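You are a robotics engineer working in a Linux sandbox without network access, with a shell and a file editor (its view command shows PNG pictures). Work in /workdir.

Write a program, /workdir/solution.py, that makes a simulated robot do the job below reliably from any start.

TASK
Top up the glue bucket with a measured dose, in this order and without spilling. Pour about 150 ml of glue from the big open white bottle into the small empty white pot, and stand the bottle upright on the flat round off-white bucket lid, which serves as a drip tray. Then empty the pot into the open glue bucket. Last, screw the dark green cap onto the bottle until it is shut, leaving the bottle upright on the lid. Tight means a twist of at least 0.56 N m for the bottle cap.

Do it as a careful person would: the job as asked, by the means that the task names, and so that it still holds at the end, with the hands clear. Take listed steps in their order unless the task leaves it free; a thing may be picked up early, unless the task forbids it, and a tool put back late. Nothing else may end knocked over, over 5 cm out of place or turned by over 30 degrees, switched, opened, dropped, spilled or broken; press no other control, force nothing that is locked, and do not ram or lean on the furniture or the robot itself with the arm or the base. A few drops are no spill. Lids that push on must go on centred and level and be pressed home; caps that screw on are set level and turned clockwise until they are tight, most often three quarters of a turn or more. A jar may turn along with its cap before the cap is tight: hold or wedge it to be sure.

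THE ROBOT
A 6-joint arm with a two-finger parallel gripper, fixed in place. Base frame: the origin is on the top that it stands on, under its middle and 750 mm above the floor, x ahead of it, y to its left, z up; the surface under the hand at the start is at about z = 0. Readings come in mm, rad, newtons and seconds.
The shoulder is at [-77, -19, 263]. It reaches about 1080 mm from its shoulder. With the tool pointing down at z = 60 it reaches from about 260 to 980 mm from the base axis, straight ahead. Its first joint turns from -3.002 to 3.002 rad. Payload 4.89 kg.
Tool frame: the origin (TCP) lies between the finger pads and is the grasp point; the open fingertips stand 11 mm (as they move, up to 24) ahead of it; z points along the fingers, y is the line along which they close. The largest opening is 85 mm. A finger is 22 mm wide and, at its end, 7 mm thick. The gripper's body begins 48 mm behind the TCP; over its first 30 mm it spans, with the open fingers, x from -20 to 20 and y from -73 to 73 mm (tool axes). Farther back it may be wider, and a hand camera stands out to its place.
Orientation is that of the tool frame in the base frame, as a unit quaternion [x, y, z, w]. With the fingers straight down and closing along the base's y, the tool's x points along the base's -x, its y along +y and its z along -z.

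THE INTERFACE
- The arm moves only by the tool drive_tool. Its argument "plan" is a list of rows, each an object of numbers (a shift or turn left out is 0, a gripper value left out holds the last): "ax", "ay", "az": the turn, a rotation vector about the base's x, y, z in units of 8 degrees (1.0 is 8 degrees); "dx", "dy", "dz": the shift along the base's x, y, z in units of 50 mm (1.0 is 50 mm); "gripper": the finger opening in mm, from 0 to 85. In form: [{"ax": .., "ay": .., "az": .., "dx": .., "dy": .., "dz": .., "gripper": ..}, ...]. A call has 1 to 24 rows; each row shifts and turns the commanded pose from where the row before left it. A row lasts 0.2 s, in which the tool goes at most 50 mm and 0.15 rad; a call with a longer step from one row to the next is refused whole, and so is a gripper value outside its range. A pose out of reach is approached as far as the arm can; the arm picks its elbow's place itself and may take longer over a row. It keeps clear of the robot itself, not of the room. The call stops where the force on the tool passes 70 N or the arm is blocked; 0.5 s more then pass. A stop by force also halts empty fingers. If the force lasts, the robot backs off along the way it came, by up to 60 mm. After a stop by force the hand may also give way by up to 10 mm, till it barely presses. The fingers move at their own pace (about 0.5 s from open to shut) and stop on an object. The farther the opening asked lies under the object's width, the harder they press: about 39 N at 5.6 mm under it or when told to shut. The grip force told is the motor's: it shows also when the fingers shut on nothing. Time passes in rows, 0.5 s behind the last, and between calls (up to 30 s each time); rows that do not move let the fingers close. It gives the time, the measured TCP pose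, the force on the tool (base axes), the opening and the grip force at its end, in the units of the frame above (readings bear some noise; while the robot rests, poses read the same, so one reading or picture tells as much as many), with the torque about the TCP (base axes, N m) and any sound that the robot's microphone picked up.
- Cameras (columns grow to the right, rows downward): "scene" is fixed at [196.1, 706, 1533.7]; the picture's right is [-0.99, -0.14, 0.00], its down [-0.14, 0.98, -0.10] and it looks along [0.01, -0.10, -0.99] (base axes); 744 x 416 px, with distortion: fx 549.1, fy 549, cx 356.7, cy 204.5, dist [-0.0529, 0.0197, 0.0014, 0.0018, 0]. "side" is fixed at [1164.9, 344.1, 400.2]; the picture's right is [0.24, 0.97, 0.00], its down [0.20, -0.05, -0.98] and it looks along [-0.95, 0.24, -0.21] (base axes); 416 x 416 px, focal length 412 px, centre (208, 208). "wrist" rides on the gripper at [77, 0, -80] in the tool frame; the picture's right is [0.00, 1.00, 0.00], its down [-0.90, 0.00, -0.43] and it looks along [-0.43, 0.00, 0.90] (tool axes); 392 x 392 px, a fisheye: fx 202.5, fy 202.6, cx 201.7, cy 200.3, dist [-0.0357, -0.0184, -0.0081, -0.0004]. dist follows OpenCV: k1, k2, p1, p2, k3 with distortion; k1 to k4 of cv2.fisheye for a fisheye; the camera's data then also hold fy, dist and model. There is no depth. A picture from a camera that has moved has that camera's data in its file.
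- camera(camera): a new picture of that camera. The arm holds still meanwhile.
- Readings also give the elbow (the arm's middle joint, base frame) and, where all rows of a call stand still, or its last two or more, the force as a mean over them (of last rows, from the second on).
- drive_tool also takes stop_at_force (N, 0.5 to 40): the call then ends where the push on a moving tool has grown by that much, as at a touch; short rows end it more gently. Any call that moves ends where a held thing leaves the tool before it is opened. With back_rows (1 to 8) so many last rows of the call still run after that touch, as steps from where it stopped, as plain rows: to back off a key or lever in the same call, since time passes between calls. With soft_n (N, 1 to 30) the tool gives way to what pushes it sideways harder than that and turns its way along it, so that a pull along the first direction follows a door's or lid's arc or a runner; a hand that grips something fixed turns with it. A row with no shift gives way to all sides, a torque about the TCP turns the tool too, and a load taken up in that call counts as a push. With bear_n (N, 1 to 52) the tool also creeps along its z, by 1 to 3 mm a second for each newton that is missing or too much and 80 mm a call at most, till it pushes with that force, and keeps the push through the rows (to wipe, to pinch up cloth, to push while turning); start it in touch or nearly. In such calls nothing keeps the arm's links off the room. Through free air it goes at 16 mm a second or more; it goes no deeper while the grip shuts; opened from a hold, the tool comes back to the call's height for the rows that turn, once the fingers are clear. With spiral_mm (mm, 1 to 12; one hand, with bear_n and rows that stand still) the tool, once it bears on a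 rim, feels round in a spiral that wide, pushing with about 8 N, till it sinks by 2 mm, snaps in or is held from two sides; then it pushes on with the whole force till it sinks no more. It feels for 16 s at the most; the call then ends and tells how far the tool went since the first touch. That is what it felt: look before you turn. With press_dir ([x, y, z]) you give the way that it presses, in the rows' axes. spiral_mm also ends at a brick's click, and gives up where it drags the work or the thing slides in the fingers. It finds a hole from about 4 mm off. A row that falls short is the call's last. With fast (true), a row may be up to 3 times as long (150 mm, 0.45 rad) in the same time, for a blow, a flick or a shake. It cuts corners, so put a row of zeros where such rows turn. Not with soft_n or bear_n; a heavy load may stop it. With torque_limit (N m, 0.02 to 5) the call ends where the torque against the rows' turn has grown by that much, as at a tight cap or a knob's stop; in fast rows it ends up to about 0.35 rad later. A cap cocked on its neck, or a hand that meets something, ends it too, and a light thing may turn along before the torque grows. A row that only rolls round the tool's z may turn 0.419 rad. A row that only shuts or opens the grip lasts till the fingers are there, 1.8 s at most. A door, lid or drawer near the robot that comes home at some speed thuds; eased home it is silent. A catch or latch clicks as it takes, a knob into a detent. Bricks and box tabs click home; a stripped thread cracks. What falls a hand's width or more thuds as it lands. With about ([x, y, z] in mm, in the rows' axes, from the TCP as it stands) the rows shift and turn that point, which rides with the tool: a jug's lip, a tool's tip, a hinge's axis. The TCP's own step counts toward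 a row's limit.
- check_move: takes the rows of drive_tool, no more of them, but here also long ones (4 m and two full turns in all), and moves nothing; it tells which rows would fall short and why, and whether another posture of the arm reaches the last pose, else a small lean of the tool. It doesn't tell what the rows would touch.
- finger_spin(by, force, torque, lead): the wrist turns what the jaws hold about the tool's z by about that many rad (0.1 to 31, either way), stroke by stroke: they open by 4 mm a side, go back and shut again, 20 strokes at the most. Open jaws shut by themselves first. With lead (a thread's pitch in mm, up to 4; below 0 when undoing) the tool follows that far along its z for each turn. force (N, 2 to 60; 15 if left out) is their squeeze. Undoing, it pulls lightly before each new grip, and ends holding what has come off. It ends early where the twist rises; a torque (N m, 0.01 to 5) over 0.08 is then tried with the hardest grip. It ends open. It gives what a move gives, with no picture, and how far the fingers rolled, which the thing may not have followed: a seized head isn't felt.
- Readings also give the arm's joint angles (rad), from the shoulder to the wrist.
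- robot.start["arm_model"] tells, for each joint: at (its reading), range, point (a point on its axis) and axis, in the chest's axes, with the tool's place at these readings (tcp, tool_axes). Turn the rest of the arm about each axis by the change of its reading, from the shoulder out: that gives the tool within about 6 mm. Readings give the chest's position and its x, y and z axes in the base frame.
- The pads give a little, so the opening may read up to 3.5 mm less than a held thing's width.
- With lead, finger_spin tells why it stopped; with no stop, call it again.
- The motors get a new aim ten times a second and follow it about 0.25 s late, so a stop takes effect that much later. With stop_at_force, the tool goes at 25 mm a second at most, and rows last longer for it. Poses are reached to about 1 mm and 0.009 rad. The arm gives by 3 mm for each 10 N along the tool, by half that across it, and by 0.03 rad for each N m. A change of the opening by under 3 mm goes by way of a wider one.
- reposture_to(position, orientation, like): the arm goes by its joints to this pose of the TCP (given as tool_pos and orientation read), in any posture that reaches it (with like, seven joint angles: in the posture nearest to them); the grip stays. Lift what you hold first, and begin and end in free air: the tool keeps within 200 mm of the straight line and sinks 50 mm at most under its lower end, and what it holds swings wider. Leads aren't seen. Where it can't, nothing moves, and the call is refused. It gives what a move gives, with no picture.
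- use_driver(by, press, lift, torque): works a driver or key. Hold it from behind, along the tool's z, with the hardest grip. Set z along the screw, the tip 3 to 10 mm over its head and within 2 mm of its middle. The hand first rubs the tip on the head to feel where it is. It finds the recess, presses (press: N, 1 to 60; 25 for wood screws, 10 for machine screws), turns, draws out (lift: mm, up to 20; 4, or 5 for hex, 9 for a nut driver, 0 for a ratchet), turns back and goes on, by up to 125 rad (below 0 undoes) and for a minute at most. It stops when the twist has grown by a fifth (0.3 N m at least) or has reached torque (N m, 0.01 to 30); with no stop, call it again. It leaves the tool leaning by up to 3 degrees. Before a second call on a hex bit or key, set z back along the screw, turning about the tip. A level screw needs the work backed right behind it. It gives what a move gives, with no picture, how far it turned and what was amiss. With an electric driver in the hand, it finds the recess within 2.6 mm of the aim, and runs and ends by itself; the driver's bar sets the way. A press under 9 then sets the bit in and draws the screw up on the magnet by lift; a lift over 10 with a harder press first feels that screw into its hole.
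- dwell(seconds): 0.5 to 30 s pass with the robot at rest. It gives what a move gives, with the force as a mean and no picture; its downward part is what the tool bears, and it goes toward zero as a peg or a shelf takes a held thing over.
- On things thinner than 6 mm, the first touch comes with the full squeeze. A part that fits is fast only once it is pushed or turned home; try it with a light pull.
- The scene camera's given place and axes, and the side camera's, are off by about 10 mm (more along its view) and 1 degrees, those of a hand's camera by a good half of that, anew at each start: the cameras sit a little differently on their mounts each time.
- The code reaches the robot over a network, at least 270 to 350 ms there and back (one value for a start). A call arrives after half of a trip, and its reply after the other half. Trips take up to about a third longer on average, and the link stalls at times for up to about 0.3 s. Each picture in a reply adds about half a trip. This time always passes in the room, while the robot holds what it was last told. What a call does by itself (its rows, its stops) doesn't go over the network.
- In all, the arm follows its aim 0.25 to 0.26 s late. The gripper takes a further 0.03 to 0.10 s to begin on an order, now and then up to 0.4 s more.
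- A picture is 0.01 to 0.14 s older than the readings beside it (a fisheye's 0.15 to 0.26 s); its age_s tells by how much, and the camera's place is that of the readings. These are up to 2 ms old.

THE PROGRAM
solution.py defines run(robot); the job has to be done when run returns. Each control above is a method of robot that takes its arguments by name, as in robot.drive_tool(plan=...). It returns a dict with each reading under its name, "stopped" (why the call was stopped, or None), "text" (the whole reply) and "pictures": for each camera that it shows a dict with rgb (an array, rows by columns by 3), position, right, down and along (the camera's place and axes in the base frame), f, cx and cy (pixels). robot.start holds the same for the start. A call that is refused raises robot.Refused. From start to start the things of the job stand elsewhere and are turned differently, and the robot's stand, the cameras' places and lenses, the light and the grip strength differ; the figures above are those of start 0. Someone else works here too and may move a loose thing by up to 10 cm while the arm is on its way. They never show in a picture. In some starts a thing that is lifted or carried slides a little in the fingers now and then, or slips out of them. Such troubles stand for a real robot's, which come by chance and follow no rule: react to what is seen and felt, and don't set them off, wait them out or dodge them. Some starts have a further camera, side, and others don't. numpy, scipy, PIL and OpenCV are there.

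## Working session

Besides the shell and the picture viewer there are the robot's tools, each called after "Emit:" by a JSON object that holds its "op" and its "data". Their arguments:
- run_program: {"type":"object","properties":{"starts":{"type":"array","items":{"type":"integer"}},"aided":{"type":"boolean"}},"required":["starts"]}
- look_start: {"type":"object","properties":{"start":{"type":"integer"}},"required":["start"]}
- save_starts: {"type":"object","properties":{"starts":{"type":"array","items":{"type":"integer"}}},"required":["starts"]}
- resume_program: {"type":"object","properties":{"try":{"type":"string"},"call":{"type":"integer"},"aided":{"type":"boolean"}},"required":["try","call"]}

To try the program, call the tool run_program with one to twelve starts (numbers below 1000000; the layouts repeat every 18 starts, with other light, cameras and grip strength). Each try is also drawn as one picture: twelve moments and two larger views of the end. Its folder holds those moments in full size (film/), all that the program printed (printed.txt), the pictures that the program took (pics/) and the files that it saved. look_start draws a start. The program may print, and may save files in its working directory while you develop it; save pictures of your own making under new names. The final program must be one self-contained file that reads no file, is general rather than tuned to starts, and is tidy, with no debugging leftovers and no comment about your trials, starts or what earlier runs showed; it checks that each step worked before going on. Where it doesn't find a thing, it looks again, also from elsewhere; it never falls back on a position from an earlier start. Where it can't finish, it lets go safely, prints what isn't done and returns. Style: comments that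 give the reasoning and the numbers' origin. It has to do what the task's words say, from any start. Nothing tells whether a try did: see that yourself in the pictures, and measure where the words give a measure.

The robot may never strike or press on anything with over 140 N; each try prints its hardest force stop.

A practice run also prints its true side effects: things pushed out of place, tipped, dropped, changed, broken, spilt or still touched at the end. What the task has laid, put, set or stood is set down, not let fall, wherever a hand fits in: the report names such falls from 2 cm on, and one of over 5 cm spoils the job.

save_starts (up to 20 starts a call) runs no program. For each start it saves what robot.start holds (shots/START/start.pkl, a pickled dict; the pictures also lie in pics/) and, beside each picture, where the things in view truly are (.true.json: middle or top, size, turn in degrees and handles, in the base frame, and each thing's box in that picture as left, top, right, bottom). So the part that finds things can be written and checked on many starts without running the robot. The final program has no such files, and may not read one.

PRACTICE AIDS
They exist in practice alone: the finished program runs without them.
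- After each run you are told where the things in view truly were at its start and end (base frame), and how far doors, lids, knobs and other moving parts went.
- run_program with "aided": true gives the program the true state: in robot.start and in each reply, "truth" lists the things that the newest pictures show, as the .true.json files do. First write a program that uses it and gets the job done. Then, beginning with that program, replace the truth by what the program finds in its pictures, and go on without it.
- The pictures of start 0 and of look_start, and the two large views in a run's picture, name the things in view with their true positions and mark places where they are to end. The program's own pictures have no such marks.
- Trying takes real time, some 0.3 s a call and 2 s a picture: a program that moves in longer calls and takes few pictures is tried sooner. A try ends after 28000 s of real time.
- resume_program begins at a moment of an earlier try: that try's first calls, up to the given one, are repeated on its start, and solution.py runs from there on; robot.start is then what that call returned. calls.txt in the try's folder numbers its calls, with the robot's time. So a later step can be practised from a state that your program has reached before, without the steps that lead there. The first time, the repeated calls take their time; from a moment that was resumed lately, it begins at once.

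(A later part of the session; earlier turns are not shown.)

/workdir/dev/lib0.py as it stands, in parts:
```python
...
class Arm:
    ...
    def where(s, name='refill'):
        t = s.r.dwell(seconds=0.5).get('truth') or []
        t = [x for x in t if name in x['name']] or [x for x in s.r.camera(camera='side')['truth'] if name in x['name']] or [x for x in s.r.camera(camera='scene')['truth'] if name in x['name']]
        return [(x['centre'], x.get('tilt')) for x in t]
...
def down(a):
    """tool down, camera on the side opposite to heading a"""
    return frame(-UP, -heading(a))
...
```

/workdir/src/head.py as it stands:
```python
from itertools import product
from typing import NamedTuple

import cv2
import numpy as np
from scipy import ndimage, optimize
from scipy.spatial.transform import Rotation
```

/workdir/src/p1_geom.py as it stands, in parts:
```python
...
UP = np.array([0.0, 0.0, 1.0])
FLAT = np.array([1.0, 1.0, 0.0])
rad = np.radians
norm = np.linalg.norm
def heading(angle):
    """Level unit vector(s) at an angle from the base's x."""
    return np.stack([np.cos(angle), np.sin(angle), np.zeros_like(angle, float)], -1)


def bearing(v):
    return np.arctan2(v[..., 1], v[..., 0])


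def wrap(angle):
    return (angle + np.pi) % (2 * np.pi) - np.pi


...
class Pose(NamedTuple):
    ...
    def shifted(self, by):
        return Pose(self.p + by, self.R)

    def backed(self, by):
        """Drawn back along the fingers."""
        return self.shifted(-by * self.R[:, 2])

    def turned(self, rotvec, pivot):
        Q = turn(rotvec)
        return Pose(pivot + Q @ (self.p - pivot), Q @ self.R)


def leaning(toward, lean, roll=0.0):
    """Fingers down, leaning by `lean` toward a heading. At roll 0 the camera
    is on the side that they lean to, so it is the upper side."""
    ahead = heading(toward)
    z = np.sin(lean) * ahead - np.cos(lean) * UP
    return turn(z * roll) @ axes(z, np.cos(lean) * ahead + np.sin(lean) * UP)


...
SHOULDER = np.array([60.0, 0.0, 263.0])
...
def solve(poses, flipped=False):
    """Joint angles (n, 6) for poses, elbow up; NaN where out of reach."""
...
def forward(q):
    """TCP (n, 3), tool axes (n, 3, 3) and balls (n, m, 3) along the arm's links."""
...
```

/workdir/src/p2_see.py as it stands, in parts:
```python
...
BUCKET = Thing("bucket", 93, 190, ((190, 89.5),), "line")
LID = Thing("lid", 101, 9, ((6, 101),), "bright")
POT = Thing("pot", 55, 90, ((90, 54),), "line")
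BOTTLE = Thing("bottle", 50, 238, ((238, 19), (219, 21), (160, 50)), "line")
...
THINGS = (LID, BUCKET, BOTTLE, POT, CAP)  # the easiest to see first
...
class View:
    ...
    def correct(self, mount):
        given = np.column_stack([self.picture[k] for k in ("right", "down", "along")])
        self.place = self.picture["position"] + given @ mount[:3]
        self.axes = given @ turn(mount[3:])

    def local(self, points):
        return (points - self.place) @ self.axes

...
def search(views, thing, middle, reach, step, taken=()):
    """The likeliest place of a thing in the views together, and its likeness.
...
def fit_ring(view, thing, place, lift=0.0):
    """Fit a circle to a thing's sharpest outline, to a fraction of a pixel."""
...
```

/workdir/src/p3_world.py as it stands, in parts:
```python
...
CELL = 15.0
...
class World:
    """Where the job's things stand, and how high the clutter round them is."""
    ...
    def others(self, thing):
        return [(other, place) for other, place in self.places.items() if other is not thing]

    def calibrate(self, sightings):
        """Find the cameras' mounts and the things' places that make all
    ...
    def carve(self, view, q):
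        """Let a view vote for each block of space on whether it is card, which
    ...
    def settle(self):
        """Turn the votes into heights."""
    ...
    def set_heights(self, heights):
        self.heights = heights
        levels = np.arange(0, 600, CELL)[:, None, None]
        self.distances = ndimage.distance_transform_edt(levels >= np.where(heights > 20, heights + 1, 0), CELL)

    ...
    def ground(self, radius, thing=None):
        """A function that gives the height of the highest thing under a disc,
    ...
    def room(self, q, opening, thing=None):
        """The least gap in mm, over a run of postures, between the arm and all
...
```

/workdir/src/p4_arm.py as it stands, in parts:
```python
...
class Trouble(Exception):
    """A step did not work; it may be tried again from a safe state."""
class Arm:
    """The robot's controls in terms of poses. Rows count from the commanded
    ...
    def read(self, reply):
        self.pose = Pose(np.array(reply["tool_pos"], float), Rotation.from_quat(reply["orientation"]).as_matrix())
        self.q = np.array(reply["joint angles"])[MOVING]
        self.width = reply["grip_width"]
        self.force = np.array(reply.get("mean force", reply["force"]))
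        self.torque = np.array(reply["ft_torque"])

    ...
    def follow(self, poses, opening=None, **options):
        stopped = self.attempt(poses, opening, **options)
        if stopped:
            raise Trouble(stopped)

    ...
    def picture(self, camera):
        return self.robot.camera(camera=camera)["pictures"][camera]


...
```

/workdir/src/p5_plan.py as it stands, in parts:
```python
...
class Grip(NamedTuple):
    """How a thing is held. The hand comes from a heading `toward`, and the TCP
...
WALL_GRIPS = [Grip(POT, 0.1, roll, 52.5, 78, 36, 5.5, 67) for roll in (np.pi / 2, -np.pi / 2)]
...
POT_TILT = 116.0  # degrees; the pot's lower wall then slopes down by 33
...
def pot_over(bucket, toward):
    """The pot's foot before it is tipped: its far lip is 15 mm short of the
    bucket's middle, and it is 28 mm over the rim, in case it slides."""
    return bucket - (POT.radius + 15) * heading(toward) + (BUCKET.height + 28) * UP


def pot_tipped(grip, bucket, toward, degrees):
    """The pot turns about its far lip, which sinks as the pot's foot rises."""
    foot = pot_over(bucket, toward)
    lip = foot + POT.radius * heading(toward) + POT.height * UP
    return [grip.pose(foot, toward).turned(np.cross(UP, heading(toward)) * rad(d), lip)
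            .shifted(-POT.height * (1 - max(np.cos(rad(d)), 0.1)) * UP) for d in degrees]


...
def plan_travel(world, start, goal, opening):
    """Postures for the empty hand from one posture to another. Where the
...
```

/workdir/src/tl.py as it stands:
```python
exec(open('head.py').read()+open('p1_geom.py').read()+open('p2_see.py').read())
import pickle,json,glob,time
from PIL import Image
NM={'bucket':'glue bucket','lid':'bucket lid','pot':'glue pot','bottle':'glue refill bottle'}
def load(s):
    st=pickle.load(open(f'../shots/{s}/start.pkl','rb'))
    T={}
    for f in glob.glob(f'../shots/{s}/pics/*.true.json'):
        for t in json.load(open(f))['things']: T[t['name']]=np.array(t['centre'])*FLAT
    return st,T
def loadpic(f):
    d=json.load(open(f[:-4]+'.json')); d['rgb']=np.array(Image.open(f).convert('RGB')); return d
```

```bash
cd /workdir/src && cat > t7.py <<'E'
exec(open('tl.py').read()+open('p3_world.py').read()+open('p4_arm.py').read()+open('p5_plan.py').read())
np.set_printoptions(linewidth=200,suppress=True)
for s in (2,1):
    w=pickle.load(open(f'/tmp/w{s}.pkl','rb')); w.places={[t for t in THINGS if t==k][0]:v for k,v in w.places.items()}; t0=time.time()
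    w.places[BOTTLE]=w.places[LID]; b=w.places[BUCKET]; cl=w.ground(80,POT)
    for d in range(0,360,20):
        g=WALL_GRIPS[0]; P=pot_tipped(g,b,rad(d),np.linspace(0,POT_TILT,20)); q=solve(P)
        print(d,round(w.room(q,5,POT)),round(w.room(solve(pot_tipped(WALL_GRIPS[1],b,rad(d),np.linspace(0,POT_TILT,20))),5,POT)),cl(np.array([pot_over(b,rad(d)),b-85*heading(rad(d))])),np.round(q.min(0),2),np.round(q.max(0),2),np.round(P[-1].p-b),np.round(P[-1].backed(242).p-b))
E
python t7.py
```

```text
0 -68 -68 [190. 190.] [ 0.37 -0.43  1.55  0.31  1.17 -1.7 ] [ 0.95  0.71  2.31  1.94  1.65 -0.62] [ 21.   0. 329.] [248.   0. 245.]
20 -116 -116 [375. 375.] [ 0.52 -0.59  1.4   0.26  1.39 -1.63] [ 0.81  0.78  2.39  1.89  1.62 -1.11] [ 20.   7. 329.] [233.  85. 245.]
40 -129 -129 [375. 375.] [ 0.59 -0.72  1.31  0.21  1.56 -1.68] [ 0.66  0.83  2.43  1.81  1.61 -1.56] [ 16.  14. 329.] [190. 160. 245.]
60 -34 -34 [375. 375.] [ 0.35 -0.77  1.28  0.19  1.51 -2.26] [ 0.8   0.85  2.44  1.75  1.84 -1.48] [ 11.  18. 329.] [124. 215. 245.]
80 -44 -44 [375. 375.] [ 0.21 -0.69  1.32  0.18  1.48 -2.76] [ 0.93  0.83  2.41  1.76  2.06 -1.4 ] [  4.  21. 329.] [ 43. 245. 245.]
100 -1000 -36 [375. 375.] [ 0.17 -0.54  1.42  0.18  1.47 -3.06] [1.05 0.78 2.35 1.8  2.3  3.13] [ -4.  21. 329.] [-43. 245. 245.]
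120 -1000 -36 [375. 375.] [ 0.2  -0.38  1.56  0.15  1.48 -3.06] [1.16 0.71 2.26 1.86 2.55 3.14] [-11.  18. 329.] [-124.  215.  245.]
140 -1000 -31 [375. 375.] [ 0.26 -0.28  1.72  0.02  1.49 -3.11] [1.25 0.66 2.19 2.04 2.82 3.07] [-16.  14. 329.] [-190.  160.  245.]
160 -1000 -1000 [375. 375.] [ 0.35 -0.24  1.89 -0.4   1.51 -0.55] [1.29 0.68 2.44 2.87 3.1  2.98] [-20.   7. 329.] [-233.   85.  245.]
180 -1000 -1000 [375. 375.] [ 0.45 -0.23  1.95 -1.34  1.53  0.74] [1.26 0.77 2.53 4.65 2.77 2.19] [-21.   0. 329.] [-248.    0.  245.]
200 -1000 -1000 [190. 190.] [ 0.55 -0.25  1.88 -1.25  1.55  1.28] [1.07 0.87 2.67 4.83 2.25 1.83] [-20.  -7. 329.] [-233.  -85.  245.]
220 -1000 -1000 [190. 190.] [ 0.47 -0.28  1.84 -1.12  1.36  1.51] [0.65 1.12 2.85 4.85 1.58 1.65] [-16. -14. 329.] [-190. -160.  245.]
240 -1000 -1000 [190. 190.] [-0.52 -0.34  1.83 -1.31  0.27  1.18] [0.75 0.85 2.95 4.46 1.6  3.14] [-11. -18. 329.] [-124. -215.  245.]
260 -1000 -1000 [190. 190.] [-0.39 -0.58  1.85  0.16  0.07 -2.57] [0.84 0.26 2.91 3.11 1.62 1.02] [ -4. -21. 329.] [ -43. -245.  245.]
280 -68 -1000 [190. 190.] [-0.24 -0.46  1.91  0.37  0.29 -2.24] [0.92 0.29 2.53 2.22 1.64 0.75] [  4. -21. 329.] [  43. -245.  245.]
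300 -68 -1000 [190. 190.] [-0.09 -0.34  1.99  0.42  0.52 -2.03] [0.98 0.39 2.29 1.96 1.66 0.46] [ 11. -18. 329.] [ 124. -215.  245.]
320 -66 -1000 [190. 190.] [ 0.07 -0.29  1.95  0.4   0.74 -1.89] [1.02 0.5  2.12 1.94 1.67 0.15] [ 16. -14. 329.] [ 190. -160.  245.]
340 -38 -24 [190. 190.] [ 0.22 -0.31  1.74  0.36  0.96 -1.79] [ 1.02  0.61  2.2   1.95  1.67 -0.21] [ 20.  -7. 329.] [233. -85. 245.]
0 -1000 -1000 [190. 190.] [-0.35   nan   nan   nan  1.54 -1.92] [-0.19   nan   nan   nan  1.77 -1.5 ] [ 21.   0. 329.] [248.   0. 245.]
20 -1000 -1000 [190. 190.] [-0.43   nan   nan   nan  1.5  -2.35] [-0.1    nan   nan   nan  2.04 -1.4 ] [ 20.   7. 329.] [233.  85. 245.]
40 -1000 -1000 [190. 190.] [-0.49   nan   nan   nan  1.48 -2.75] [-0.02   nan   nan   nan  2.31 -1.28] [ 16.  14. 329.] [190. 160. 245.]
60 -1000 -1000 [190. 190.] [-0.51   nan   nan   nan  1.47 -3.12] [ 0.05   nan   nan   nan  2.6  -1.08] [ 11.  18. 329.] [124. 215. 245.]
80 -1000 -68 [190. 190.] [-0.49  0.38  0.47 -0.74  1.48 -3.12] [0.1  1.29 1.47 1.89 2.9  3.11] [  4.  21. 329.] [ 43. 245. 245.]
100 -1000 -1000 [190. 190.] [-0.46  0.41  0.94 -1.31  1.49  0.18] [0.11 1.17 1.69 4.76 3.04 2.7 ] [ -4.  21. 329.] [-43. 245. 245.]
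120 -1000 -1000 [190. 190.] [-0.41  0.41  1.11  1.65  1.51  0.95] [0.08 1.04 1.79 4.76 2.66 2.29] [-11.  18. 329.] [-124.  215.  245.]
140 -50 -50 [190. 375.] [-0.35  0.4   0.96  1.58  1.54  1.31] [-0.03  0.94  1.93  4.74  2.22  1.96] [-16.  14. 329.] [-190.  160.  245.]
160 -1000 -1000 [375. 375.] [-0.28  0.38  0.86  1.53  1.56  1.53] [-0.22  0.89  2.06  4.8   1.7   1.64] [-20.   7. 329.] [-233.   85.  245.]
180 -1000 -1000 [375. 375.] [-0.44  0.37  0.84  1.52  1.15  1.33] [-0.22  0.88  2.1   4.86  1.59  1.73] [-21.   0. 329.] [-248.    0.  245.]
200 -1000 -1000 [375. 375.] [-0.6   0.36  0.9   1.56  0.65  1.01] [-0.16  0.9   2.04  4.92  1.62  2.02] [-20.  -7. 329.] [-233.  -85.  245.]
220 -1000 -1000 [375. 375.] [-0.68  0.35  1.02 -1.31  0.24  0.65] [-0.11  0.94  1.96  4.69  1.64  2.62] [-16. -14. 329.] [-190. -160.  245.]
240 -36 -1000 [375. 375.] [-0.68  0.36  1.18 -0.55  0.13 -2.71] [-0.07  0.95  1.8   2.15  1.66  0.46] [-11. -18. 329.] [-124. -215.  245.]
260 -36 -1000 [375. 375.] [-0.64  0.39  0.95 -0.27  0.43 -2.18] [-0.04  1.03  1.47  1.82  1.67  0.13] [ -4. -21. 329.] [ -43. -245.  245.]
280 -30 -30 [375. 375.] [-0.57  0.35  0.5  -0.33  0.71 -1.93] [-0.05  1.24  1.53  1.92  1.67 -0.22] [  4. -21. 329.] [  43. -245.  245.]
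300 -1000 -1000 [375. 375.] [-0.48   nan   nan   nan  0.98 -1.79] [-0.08   nan   nan   nan  1.65 -0.61] [ 11. -18. 329.] [ 124. -215.  245.]
320 -1000 -1000 [240. 240.] [-0.39   nan   nan   nan  1.25 -1.68] [-0.15   nan   nan   nan  1.62 -1.03] [ 16. -14. 329.] [ 190. -160.  245.]
340 -1000 -1000 [190. 190.] [-0.29   nan   nan   nan  1.51 -1.59] [-0.24   nan   nan   nan  1.58 -1.47] [ 20.  -7. 329.] [233. -85. 245.]
```

```bash
cd /workdir/src && cat > p6_hand.py <<'E'
# ---------------------------------------------------- looking and handling

class Worker:
    """Finding, taking, carrying and setting down."""

    def __init__(self, robot):
        self.arm = Arm(robot)
        self.world = World()
        self.first_scene = (robot.start["pictures"]["scene"], self.arm.q)
        self.held = None  # the Grip in use
        self.foot = self.toward = None  # where it was taken
        self.way_back = []  # poses from the last place where it could be set down

    def look(self, camera="wrist"):
        return self.world.view(self.arm.picture(camera))

    def travel(self, pose, opening=85):
        self.travel_to(solve([pose])[0], opening)

    def travel_to(self, q, opening=85):
        path = None if np.isnan(q).any() else plan_travel(self.world, self.arm.q, q, 85)
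        if path is None:
            raise Trouble("no free way for the hand")
        p, R, _ = forward(path)
        self.arm.follow([Pose(*pose) for pose in zip(p, R)], opening)

    def survey(self):
        """Find the five things, calibrate the cameras and map the clutter."""
        scene = self.world.view(self.first_scene[0])
        hint = search([scene], LID, SHOULDER, 1100, 3.5)[0]
        # From 540 mm up, four quarter turns of the hand show all within 500 mm.
        for swing in (0, 0.5, -0.5, 1.1, -1.1, 1.8, -1.8):
            toward = np.clip(wrap(bearing(hint - SHOULDER) + swing), -2.6, 2.9)
            spot = SHOULDER * FLAT + 600 * heading(toward)
            q = solve([Pose(spot + 540 * UP, leaning(toward, 0.0))])[0]
            shots = []
            for q[5] in np.array([-3, -1, 1, 3]) * np.pi / 4 * (1 if self.arm.q[5] < 0 else -1):
                self.travel_to(q)
                shots.append((self.look(), self.arm.q))
            sightings = self.find_all([view for view, _ in shots], scene, spot)
            if sightings:
                break
        else:
            raise Trouble("the things of the job are not all to be seen")
        shots += [(scene, self.first_scene[1]), (self.look("scene"), self.arm.q)]
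        # Two more views from over the bucket show the room round it.
        for pose in self.over(BUCKET, 290):
            self.travel(pose)
            shots.append((self.look(), self.arm.q))
            sightings += self.sightings([shots[-1][0]], THINGS)
        self.world.calibrate(sightings)
        for view, q in shots:
            self.world.carve(self.world.view(view.picture), q)
        self.world.settle()

    def find_all(self, views, scene, spot):
        """Each thing found improves the calibration, which sharpens the search
        for the next. Gives the sightings, or None if a thing is missing."""
        world = self.world
        world.places.clear()
        sightings = []
        for thing in THINGS:
            if sightings:
                world.places[thing], _ = search(views, thing, spot, 560, 3.5, world.others(thing))
            else:  # the views don't agree well enough yet to be laid over each other
                world.places[thing] = np.median([search([v], thing, spot, 450, 4)[0] for v in views], 0)
            seen = self.sightings(views + [scene], [thing])
            if len(seen) < 2:
                print("Looking for the %s from elsewhere." % thing.name)
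                world.places.clear()
                return None
            sightings += seen
            world.calibrate(sightings)
            for view in views:
                view.correct(world.mounts[1])
        return sightings

    def sightings(self, views, things):
        found = []
        for view, thing in product(views, things):
            place, score = search([view], thing, self.world.places[thing], 25 if view.fisheye else 50, 2.5)
            fit = fit_ring(view, thing, place)
            if score > 0.35 and fit.share > 0.6:
                found.append((view, thing, view.local(fit.place + thing.rings[0][0] * UP)))
        return found

    def over(self, thing, height):
        """Two poses over a thing, with the camera on opposite sides of it."""
        place = self.world.places[thing]
        poses = []
        for side in (-1, 1):
            toward = bearing(place - SHOULDER) + side * np.pi / 2
            poses.append(Pose(place - 35 * heading(toward) + (thing.height + height) * UP, leaning(toward, 0.0)))
        return sorted(poses, key=lambda pose: abs(solve([pose])[0, 5] - self.arm.q[5]))
E
cat > x2.py <<'E'
import pickle
def run(robot):
    w = Worker(robot); w.survey()
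    print({k.name: np.round(v[:2], 1).tolist() for k, v in w.world.places.items()})
    pickle.dump(([(k.name, v) for k, v in w.world.places.items()], w.world.heights), open('world.pkl', 'wb'))
E
cat head.py p1_geom.py p2_see.py p3_world.py p4_arm.py p5_plan.py p6_hand.py x2.py > ../solution.py
```

```text
(no output)
```

Emit:
{"op": "run_program", "data": {"starts": [1,2,5,7,14,16]}}

```text
start 1: the program ran to its end; ended at 28 s after 13 calls; force stops 0; side effects: none; picture: runs/029_start1/film.png
truly, at the start (base frame, mm): glue refill bottle middle [697.0, -521.0, 119.0], turned 40.0 degrees; glue pot middle [342.0, -411.0, 45.0], turned -152.0 degrees; bucket lid middle [495.0, -240.0, 5.0], turned -45.0 degrees; glue bucket middle [713.0, -38.0, 95.0], turned -37.0 degrees
truly, at the end (base frame, mm): glue refill bottle middle [697.0, -521.0, 119.0], turned 40.0 degrees; glue pot middle [342.0, -411.0, 45.0], turned -152.0 degrees; bucket lid middle [495.0, -240.0, 5.0], turned -45.0 degrees; glue bucket middle [713.0, -38.0, 95.0], turned -37.0 degrees; honeycomb pad middle [881.0, 119.0, 314.0], turned 52.0 degrees; honeycomb pad middle [878.0, 118.0, 284.0], turned 51.0 degrees; honeycomb pad middle [796.0, 229.0, 314.0], turned 55.0 degrees; honeycomb pad middle [882.0, 119.0, 254.0], turned 53.0 degrees; honeycomb pad middle [791.0, 232.0, 284.0], turned 55.0 degrees; honeycomb pad middle [883.0, 116.0, 224.0], turned 52.0 degrees; honeycomb pad middle [790.0, 232.0, 254.0], turned 55.0 degrees; honeycomb pad middle [882.0, 114.0, 194.0], turned 52.0 degrees; honeycomb pad middle [794.0, 234.0, 224.0], turned 56.0 degrees; honeycomb pad middle [881.0, 111.0, 164.0], turned 51.0 degrees; honeycomb pad middle [794.0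, 240.0, 194.0], turned 55.0 degrees; bucket handle middle [670.0, -6.0, 94.0], turned to -135.0 degrees (shut -135.0, open 135.0)
truly, parts that move: bucket handle turns from -135 (shut) to 135 (open) degrees: -135 at the start, -135 to -135 on the way, -135 at the end
{'lid': [494.7, -240.5], 'bucket': [713.8, -37.0], 'bottle': [697.0, -519.8], 'pot': [343.2, -412.4], 'cap': [547.2, -585.3]}

start 2: the program ran to its end; ended at 27 s after 13 calls; force stops 0; side effects: none; picture: runs/029_start2/film.png
truly, at the start (base frame, mm): glue refill bottle middle [137.0, 880.0, 119.0], turned 99.0 degrees; glue pot middle [390.0, 830.0, 45.0], turned -63.0 degrees; bucket lid middle [280.0, 620.0, 5.0], turned -180.0 degrees; glue bucket middle [269.0, 323.0, 95.0], turned -172.0 degrees; honeycomb pad middle [399.0, 75.0, 314.0], turned -80.0 degrees; honeycomb pad middle [261.0, 93.0, 314.0], turned -83.0 degrees; honeycomb pad middle [404.0, 77.0, 284.0], turned -80.0 degrees; honeycomb pad middle [262.0, 96.0, 284.0], turned -84.0 degrees; honeycomb pad middle [405.0, 77.0, 254.0], turned -80.0 degrees; honeycomb pad middle [260.0, 93.0, 254.0], turned -82.0 degrees; honeycomb pad middle [403.0, 73.0, 224.0], turned -79.0 degrees; honeycomb pad middle [257.0, 94.0, 224.0], turned -83.0 degrees; honeycomb pad middle [408.0, 69.0, 194.0], turned -80.0 degrees; honeycomb pad middle [256.0, 96.0, 194.0], turned -83.0 degrees; honeycomb pad middle [405.0, 75.0, 164.0], turned -80.0 degrees; honeycomb pad middle [457.0, -111.0, 344.0], turned -81.0 degrees
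truly, at the end (base frame, mm): glue refill bottle middle [137.0, 880.0, 119.0], turned 99.0 degrees; glue pot middle [390.0, 830.0, 45.0], turned -63.0 degrees; bucket lid middle [280.0, 620.0, 5.0], turned -180.0 degrees; glue bucket middle [269.0, 323.0, 95.0], turned -172.0 degrees; honeycomb pad middle [261.0, 93.0, 314.0], turned -83.0 degrees; honeycomb pad middle [262.0, 96.0, 284.0], turned -84.0 degrees; honeycomb pad middle [399.0, 75.0, 314.0], turned -80.0 degrees; honeycomb pad middle [260.0, 93.0, 254.0], turned -82.0 degrees; honeycomb pad middle [404.0, 77.0, 284.0], turned -80.0 degrees; honeycomb pad middle [257.0, 94.0, 224.0], turned -83.0 degrees; honeycomb pad middle [405.0, 77.0, 254.0], turned -80.0 degrees; honeycomb pad middle [256.0, 96.0, 194.0], turned -83.0 degrees; honeycomb pad middle [403.0, 73.0, 224.0], turned -79.0 degrees; honeycomb pad middle [256.0, 99.0, 164.0], turned -84.0 degrees; honeycomb pad middle [408.0, 69.0, 194.0], turned -80.0 degrees; bucket handle middle [322.0, 330.0, 94.0], turned to -135.0 degrees (shut -135.0, open 135.0)
truly, parts that move: bucket handle turns from -135 (shut) to 135 (open) degrees: -135 at the start, -135 to -135 on the way, -135 at the end
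{'lid': [280.1, 619.3], 'bucket': [269.0, 320.3], 'bottle': [137.2, 879.3], 'pot': [389.8, 829.4], 'cap': [0.5, 827.8]}

start 5: the program ran to its end; ended at 28 s after 13 calls; force stops 0; side effects: none; picture: runs/029_start5/film.png
truly, at the start (base frame, mm): glue refill bottle middle [35.0, 656.0, 119.0], turned -174.0 degrees; glue pot middle [544.0, 859.0, 45.0], turned -49.0 degrees; bucket lid middle [215.0, 853.0, 5.0], turned -95.0 degrees; glue bucket middle [269.0, 323.0, 95.0], turned -172.0 degrees; honeycomb pad middle [399.0, 75.0, 314.0], turned -80.0 degrees; honeycomb pad middle [404.0, 77.0, 284.0], turned -80.0 degrees; honeycomb pad middle [405.0, 77.0, 254.0], turned -80.0 degrees; honeycomb pad middle [261.0, 93.0, 314.0], turned -83.0 degrees; honeycomb pad middle [403.0, 73.0, 224.0], turned -79.0 degrees; honeycomb pad middle [262.0, 96.0, 284.0], turned -84.0 degrees; honeycomb pad middle [408.0, 69.0, 194.0], turned -80.0 degrees; honeycomb pad middle [260.0, 93.0, 254.0], turned -82.0 degrees; honeycomb pad middle [405.0, 75.0, 164.0], turned -80.0 degrees; honeycomb pad middle [257.0, 94.0, 224.0], turned -83.0 degrees; honeycomb pad middle [457.0, -111.0, 344.0], turned -81.0 degrees; honeycomb pad middle [256.0, 96.0, 194.0], turned -83.0 degrees
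truly, at the end (base frame, mm): glue refill bottle middle [35.0, 656.0, 119.0], turned -174.0 degrees; glue pot middle [544.0, 859.0, 45.0], turned -49.0 degrees; bucket lid middle [215.0, 853.0, 5.0], turned -95.0 degrees; glue bucket middle [269.0, 323.0, 95.0], turned -172.0 degrees; honeycomb pad middle [261.0, 93.0, 314.0], turned -83.0 degrees; honeycomb pad middle [262.0, 96.0, 284.0], turned -84.0 degrees; honeycomb pad middle [399.0, 75.0, 314.0], turned -80.0 degrees; honeycomb pad middle [260.0, 93.0, 254.0], turned -82.0 degrees; honeycomb pad middle [404.0, 77.0, 284.0], turned -80.0 degrees; honeycomb pad middle [257.0, 94.0, 224.0], turned -83.0 degrees; honeycomb pad middle [405.0, 77.0, 254.0], turned -80.0 degrees; honeycomb pad middle [256.0, 96.0, 194.0], turned -83.0 degrees; honeycomb pad middle [403.0, 73.0, 224.0], turned -79.0 degrees; honeycomb pad middle [256.0, 99.0, 164.0], turned -84.0 degrees; honeycomb pad middle [408.0, 69.0, 194.0], turned -80.0 degrees; bucket handle middle [322.0, 330.0, 94.0], turned to -135.0 degrees (shut -135.0, open 135.0)
truly, parts that move: bucket handle turns from -135 (shut) to 135 (open) degrees: -135 at the start, -135 to -135 on the way, -135 at the end
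{'lid': [216.5, 854.7], 'bucket': [269.9, 321.5], 'bottle': [35.7, 656.9], 'pot': [544.7, 860.0], 'cap': [1.0, 829.0]}

start 7: the program crashed; ended at 17 s after 9 calls; force stops 0; side effects: none; picture: runs/029_start7/film.png
truly, at the start (base frame, mm): glue refill bottle middle [103.0, 824.0, 119.0], turned 173.0 degrees; glue pot middle [553.0, 797.0, 45.0], turned -97.0 degrees; bucket lid middle [291.0, 562.0, 5.0], turned 0.0 degrees; glue bucket middle [269.0, 273.0, 95.0], turned -172.0 degrees
truly, at the end (base frame, mm): glue refill bottle middle [103.0, 824.0, 119.0], turned 173.0 degrees; glue pot middle [553.0, 797.0, 45.0], turned -97.0 degrees; bucket lid middle [291.0, 562.0, 5.0], turned 0.0 degrees; glue bucket middle [269.0, 273.0, 95.0], turned -172.0 degrees
Traceback (most recent call last):
  File "solution.py", line 769, in run
    w = Worker(robot); w.survey()
                       ~~~~~~~~^^
  File "solution.py", line 720, in survey
    self.travel(pose)
    ~~~~~~~~~~~^^^^^^
  File "solution.py", line 690, in travel
    self.travel_to(solve([pose])[0], opening)
    ~~~~~~~~~~~~~~^^^^^^^^^^^^^^^^^^^^^^^^^^^
  File "solution.py", line 695, in travel_to
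    raise Trouble("no free way for the hand")
<run_path>.Trouble: no free way for the hand

start 14: the program crashed; ended at 19 s after 9 calls; force stops 0; side effects: none; picture: runs/029_start14/film.png
truly, at the start (base frame, mm): glue refill bottle middle [37.0, 650.0, 119.0], turned 162.0 degrees; glue pot middle [593.0, 655.0, 45.0], turned 19.0 degrees; bucket lid middle [238.0, 732.0, 5.0], turned -97.0 degrees; glue bucket middle [269.0, 273.0, 95.0], turned -172.0 degrees; honeycomb pad middle [399.0, 25.0, 314.0], turned -80.0 degrees; honeycomb pad middle [261.0, 43.0, 314.0], turned -83.0 degrees; honeycomb pad middle [404.0, 27.0, 284.0], turned -80.0 degrees; honeycomb pad middle [262.0, 46.0, 284.0], turned -84.0 degrees; honeycomb pad middle [405.0, 27.0, 254.0], turned -80.0 degrees; honeycomb pad middle [260.0, 43.0, 254.0], turned -82.0 degrees; honeycomb pad middle [403.0, 23.0, 224.0], turned -79.0 degrees; honeycomb pad middle [257.0, 44.0, 224.0], turned -83.0 degrees; honeycomb pad middle [256.0, 46.0, 194.0], turned -83.0 degrees; honeycomb pad middle [408.0, 19.0, 194.0], turned -80.0 degrees; bucket handle middle [322.0, 280.0, 94.0], turned to -135.0 degrees (shut -135.0, open 135.0); honeycomb pad middle [256.0, 49.0, 164.0], turned -84.0 degrees
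truly, at the end (base frame, mm): glue refill bottle middle [37.0, 650.0, 119.0], turned 162.0 degrees; glue pot middle [593.0, 655.0, 45.0], turned 19.0 degrees; bucket lid middle [238.0, 732.0, 5.0], turned -97.0 degrees; glue bucket middle [269.0, 273.0, 95.0], turned -172.0 degrees
truly, parts that move: bucket handle turns from -135 (shut) to 135 (open) degrees: -135 at the start, -135 to -135 on the way, -135 at the end
Traceback (most recent call last):
  File "solution.py", line 769, in run
    w = Worker(robot); w.survey()
                       ~~~~~~~~^^
  File "solution.py", line 720, in survey
    self.travel(pose)
    ~~~~~~~~~~~^^^^^^
  File "solution.py", line 690, in travel
    self.travel_to(solve([pose])[0], opening)
    ~~~~~~~~~~~~~~^^^^^^^^^^^^^^^^^^^^^^^^^^^
  File "solution.py", line 695, in travel_to
    raise Trouble("no free way for the hand")
<run_path>.Trouble: no free way for the hand

start 16: the program ran to its end; ended at 29 s after 13 calls; force stops 0; side effects: none; picture: runs/029_start16/film.png
truly, at the start (base frame, mm): glue refill bottle middle [707.0, 140.0, 119.0], turned 18.0 degrees; glue pot middle [559.0, -57.0, 45.0], turned 105.0 degrees; bucket lid middle [520.0, 180.0, 5.0], turned 0.0 degrees; glue bucket middle [531.0, 477.0, 95.0], turned 8.0 degrees
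truly, at the end (base frame, mm): glue refill bottle middle [707.0, 140.0, 119.0], turned 18.0 degrees; glue pot middle [559.0, -57.0, 45.0], turned 105.0 degrees; bucket lid middle [520.0, 180.0, 5.0], turned 0.0 degrees; glue bucket middle [531.0, 477.0, 95.0], turned 8.0 degrees; honeycomb pad middle [539.0, 707.0, 314.0], turned 97.0 degrees; honeycomb pad middle [538.0, 704.0, 284.0], turned 96.0 degrees; honeycomb pad middle [540.0, 707.0, 254.0], turned 98.0 degrees; honeycomb pad middle [401.0, 725.0, 314.0], turned 100.0 degrees; honeycomb pad middle [543.0, 706.0, 224.0], turned 97.0 degrees; honeycomb pad middle [396.0, 723.0, 284.0], turned 100.0 degrees; honeycomb pad middle [544.0, 704.0, 194.0], turned 97.0 degrees; honeycomb pad middle [395.0, 723.0, 254.0], turned 100.0 degrees; bucket handle middle [478.0, 470.0, 94.0], turned to -135.0 degrees (shut -135.0, open 135.0); honeycomb pad middle [544.0, 701.0, 164.0], turned 96.0 degrees; honeycomb pad middle [397.0, 727.0, 224.0], turned 101.0 degrees; honeycomb pad middle [392.0, 731.0, 194.0], turned 100.0 degrees
truly, parts that move: bucket handle turns from -135 (shut) to 135 (open) degrees: -135 at the start, -135 to -135 on the way, -135 at the end
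{'lid': [520.2, 179.7], 'bucket': [531.0, 478.1], 'bottle': [706.9, 140.1], 'pot': [559.9, -56.8], 'cap': [800.0, -27.5]}
```

```bash
cd /workdir/src && python - <<'E'
s=open('p6_hand.py').read()
s=s.replace('''        place = self.world.places[thing]
        poses = []
''','''        out = (self.world.places[thing] - SHOULDER) * FLAT
        place = SHOULDER * FLAT + out * max(1, 430 / norm(out))  # any nearer, the elbow meets the post
        poses = []
''').replace("toward = bearing(place - SHOULDER) + side","toward = bearing(out) + side")
open('p6_hand.py','w').write(s)
E
cat > tw.py <<'E'
exec(open('tl.py').read()+open('p3_world.py').read()+open('p4_arm.py').read()+open('p5_plan.py').read())
np.set_printoptions(linewidth=220,suppress=True)
def world(s):
    src={1:1,16:16}.get(s,2)
    pl,h=pickle.load(open(f'../runs/029_start{src}/world.pkl','rb')); st,T=load(s)
    w=World(); old=dict(pl); sh=T['glue bucket']-old['bucket']
    h=np.where(h==110,0,h); h=ndimage.shift(h,sh[:2]/CELL,order=0)
    h=np.where((abs(w.cells[...,0])<150)&(abs(w.cells[...,1])<175),110,h)
    w.set_heights(h)
    for t in THINGS: w.places[t]=T[NM[t.name]].copy() if t.name in NM else old['cap']+np.round(sh/50)*50
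    return w
E
cat > t8.py <<'E'
exec(open('tw.py').read())
def near(b,t,roll,tilt,lipx,extra=0):
    g=Grip(POT,.1,roll,52.5,78,36,5.5,67); foot=b+(lipx-55)*heading(t)+218*UP; lip=foot+55*heading(t)+90*UP
    return [g.pose(foot,t).turned(np.cross(UP,heading(t))*rad(d),lip).shifted(-90*(1-max(np.cos(rad(d)),.1))*UP) for d in np.linspace(0,tilt,20)]
def side(b,t,sg,tilt,lipx,lean):
    foot=b+(lipx-55)*heading(t)+218*UP; lip=foot+55*heading(t)+90*UP
    P=Pose(foot+sg*52.5*heading(t+np.pi/2)+82*UP,leaning(t,lean))
    return [P.turned(np.cross(UP,heading(t))*rad(d),lip).shifted(-90*(1-max(np.cos(rad(d)),.1))*UP) for d in np.linspace(0,tilt,20)]
for s in (2,0,7,13,14,5,1,16):
    w=world(s); w.places[BOTTLE]=w.places[LID]; b=w.places[BUCKET]; cl=w.ground(75,POT)
    print(s)
    for name,fn,var in (('near',lambda t,v:near(b,t,v,104,15),(np.pi/2,-np.pi/2)),('side45',lambda t,v:side(b,t,v,108,15,rad(45)),(1,-1)),('side30',lambda t,v:side(b,t,v,106,15,rad(30)),(1,-1))):
        o=[]
        for d in range(0,360,10):
            r=max(w.room(solve(fn(rad(d),v)),5,POT) for v in var)
            if r>3 and cl(np.array([b-55*heading(rad(d))])).max()<=200: o.append((d,round(r)))
        print('  ',name,o)
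w=world(2); im=cv2.applyColorMap(np.uint8(np.sqrt(w.heights/380)*255),cv2.COLORMAP_TURBO)[...,::-1]
print(w.heights[70:126:2,86:112].astype(int))
E
python t8.py
```

```text
2
   near []
   side45 [(0, 27), (140, 30), (150, 24), (160, 20), (170, 10), (330, 31), (340, 46), (350, 45)]
   side30 [(0, 29), (140, 16), (150, 6), (330, 24), (340, 32), (350, 32)]
0
   near []
   side45 [(0, 34), (10, 26), (130, 20), (140, 25), (150, 21), (160, 20), (170, 8), (200, 4), (210, 5), (220, 10), (330, 34), (340, 47), (350, 42)]
   side30 [(0, 32), (130, 19), (140, 9), (170, 3), (220, 6), (330, 26), (340, 32), (350, 32)]
7
   near []
   side45 [(140, 27), (150, 22), (160, 20), (170, 8), (330, 27), (340, 19)]
   side30 [(140, 13), (150, 4), (330, 17), (340, 20)]
13
   near []
   side45 [(0, 27), (140, 30), (150, 24), (160, 20), (170, 10), (330, 31), (340, 46), (350, 45)]
   side30 [(0, 29), (140, 16), (150, 6), (330, 24), (340, 32), (350, 32)]
14
   near []
   side45 [(140, 27), (150, 22), (160, 20), (170, 8), (330, 27), (340, 19)]
   side30 [(140, 13), (150, 4), (330, 17), (340, 20)]
5
   near []
   side45 [(0, 27), (140, 30), (150, 24), (160, 20), (170, 10), (330, 31), (340, 46), (350, 45)]
   side30 [(0, 29), (140, 16), (150, 6), (330, 24), (340, 32), (350, 32)]
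1
   near [(280, 34)]
   side45 [(100, 5), (110, 27), (120, 40), (130, 57), (140, 52), (280, 47), (290, 57), (300, 57), (310, 51), (320, 19)]
   side30 [(130, 9), (140, 32), (280, 32), (290, 32), (300, 32), (310, 24)]
16
   near [(200, 38), (330, 27)]
   side45 [(0, 32), (150, 21), (160, 29), (170, 43), (180, 57), (190, 35), (330, 53), (340, 57), (350, 57)]
   side30 [(160, 10), (170, 27), (180, 32), (190, 32), (200, 32), (330, 32), (340, 32), (350, 32)]
[[110 110 110   0   0   0  15  45  60  60  60  45  45   0   0   0   0   0   0   0   0   0   0   0   0   0]
 [110 110 110   0   0   0  30  60  75 105 105 105 105 105  90   0   0   0   0   0   0   0   0   0   0   0]
 [110 110 110   0   0  30  60  75 105 135 150 150 150 150  90   0   0   0   0   0   0   0   0   0   0   0]
 [110 110 110   0  10  45  75  90 135 150 180 180 180 165   0   0   0   0   0   0   0   0   0   0   0   0]
 [110 110 110   0   0   0  75  90 135 150 180 180 180   0   0   0   0   0   0   0   0   0   0   0   0   0]
 [110 110 110  30  30  30   0   0   0   0   0  10   0   0   0   0   0   0   0   0   0   0   0   0   0   0]
 [110 110 110   0   0   0   0   0   0   0   0  30  30   0   0   0   0   0   0  10  10  10   0   0   0   0]
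 [  0   0   0   0   0   0   0   0   0   0   0   0   0   0   0   0   0   0   0   0   0   0   0   0   0   0]
 [315 315 315 315 240   0   0   0   0   0   0   0   0   0   0   0   0   0   0   0   0  30  30   0   0   0]
 [375 375 375 375 375 375 375   0   0   0   0   0   0   0   0   0   0   0   0   0   0   0   0   0   0   0]
 [375 375 375 375 375 375   0   0   0   0   0   0   0   0   0   0   0   0   0   0   0   0   0   0   0   0]
 [375 375 375 375 375 375   0   0   0   0   0   0   0   0   0   0   0   0   0   0   0   0   0   0   0   0]
 [330   0   0   0   0   0   0   0   0   0   0   0   0   0   0   0   0   0   0   0   0   0   0   0   0   0]
 [360 360 360   0   0   0   0   0   0   0   0   0   0   0   0   0   0   0   0   0   0   0   0   0   0   0]
 [375 375 375   0   0   0   0   0   0   0   0   0   0   0   0   0   0   0   0   0   0   0   0   0   0   0]
 [375 375 375 375   0   0   0   0   0   0   0  30  30   0  30  30   0   0   0   0   0   0   0  10   0   0]
 [375 375 375 375   0   0   0   0   0   0   0   0   0  30  30  30  30  30  30   0   0   0  30  30  30  30]
 [165 120  60  30   0   0   0   0   0   0   0   0   0   0  30  30  30  30  30  30  30   0  30  30  30   0]
 [  0   0   0   0   0   0  90 120 150 165 210 210 210   0   0   0   0  30  30  30  30  30  30  30   0   0]
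 [  0   0   0   0  45  75 105 135 165 225 240 240 240   0   0   0   0   0   0   0  30  30  30  30  30  30]
 [  0   0   0  15  60  90 120 135 195 225 225 225 225   0   0   0   0   0   0   0   0   0  30  30  30  30]
 [  0   0   0  30  75 105 120 165 195 195 195 195   0   0   0   0   0   0   0   0   0   0   0   0   0   0]
 [ 30  30   0  45  75 120 135 165 165 165 165 165   0   0   0   0   0   0   0   0   0   0   0   0   0   0]
 [ 30  30  15  45  75 120 135 135 135 135 135 135   0   0   0   0   0   0   0   0   0   0   0   0   0   0]
 [ 30  30  15  45  75  90 105 105 105 135 135 135  10   0   0   0   0   0   0   0   0   0   0   0   0   0]
 [  0   0  15  30  45  60  60  60  60  60  60   0   0   0   0   0   0   0   0   0   0   0   0   0   0   0]
 [  0   0   0   0   0   0   0   0   0   0   0   0   0   0   0   0   0   0   0   0   0   0   0   0   0   0]
 [  0   0   0   0   0   0   0   0   0   0   0   0   0   0   0   0   0   0   0   0   0   0   0   0   0   0]]
```

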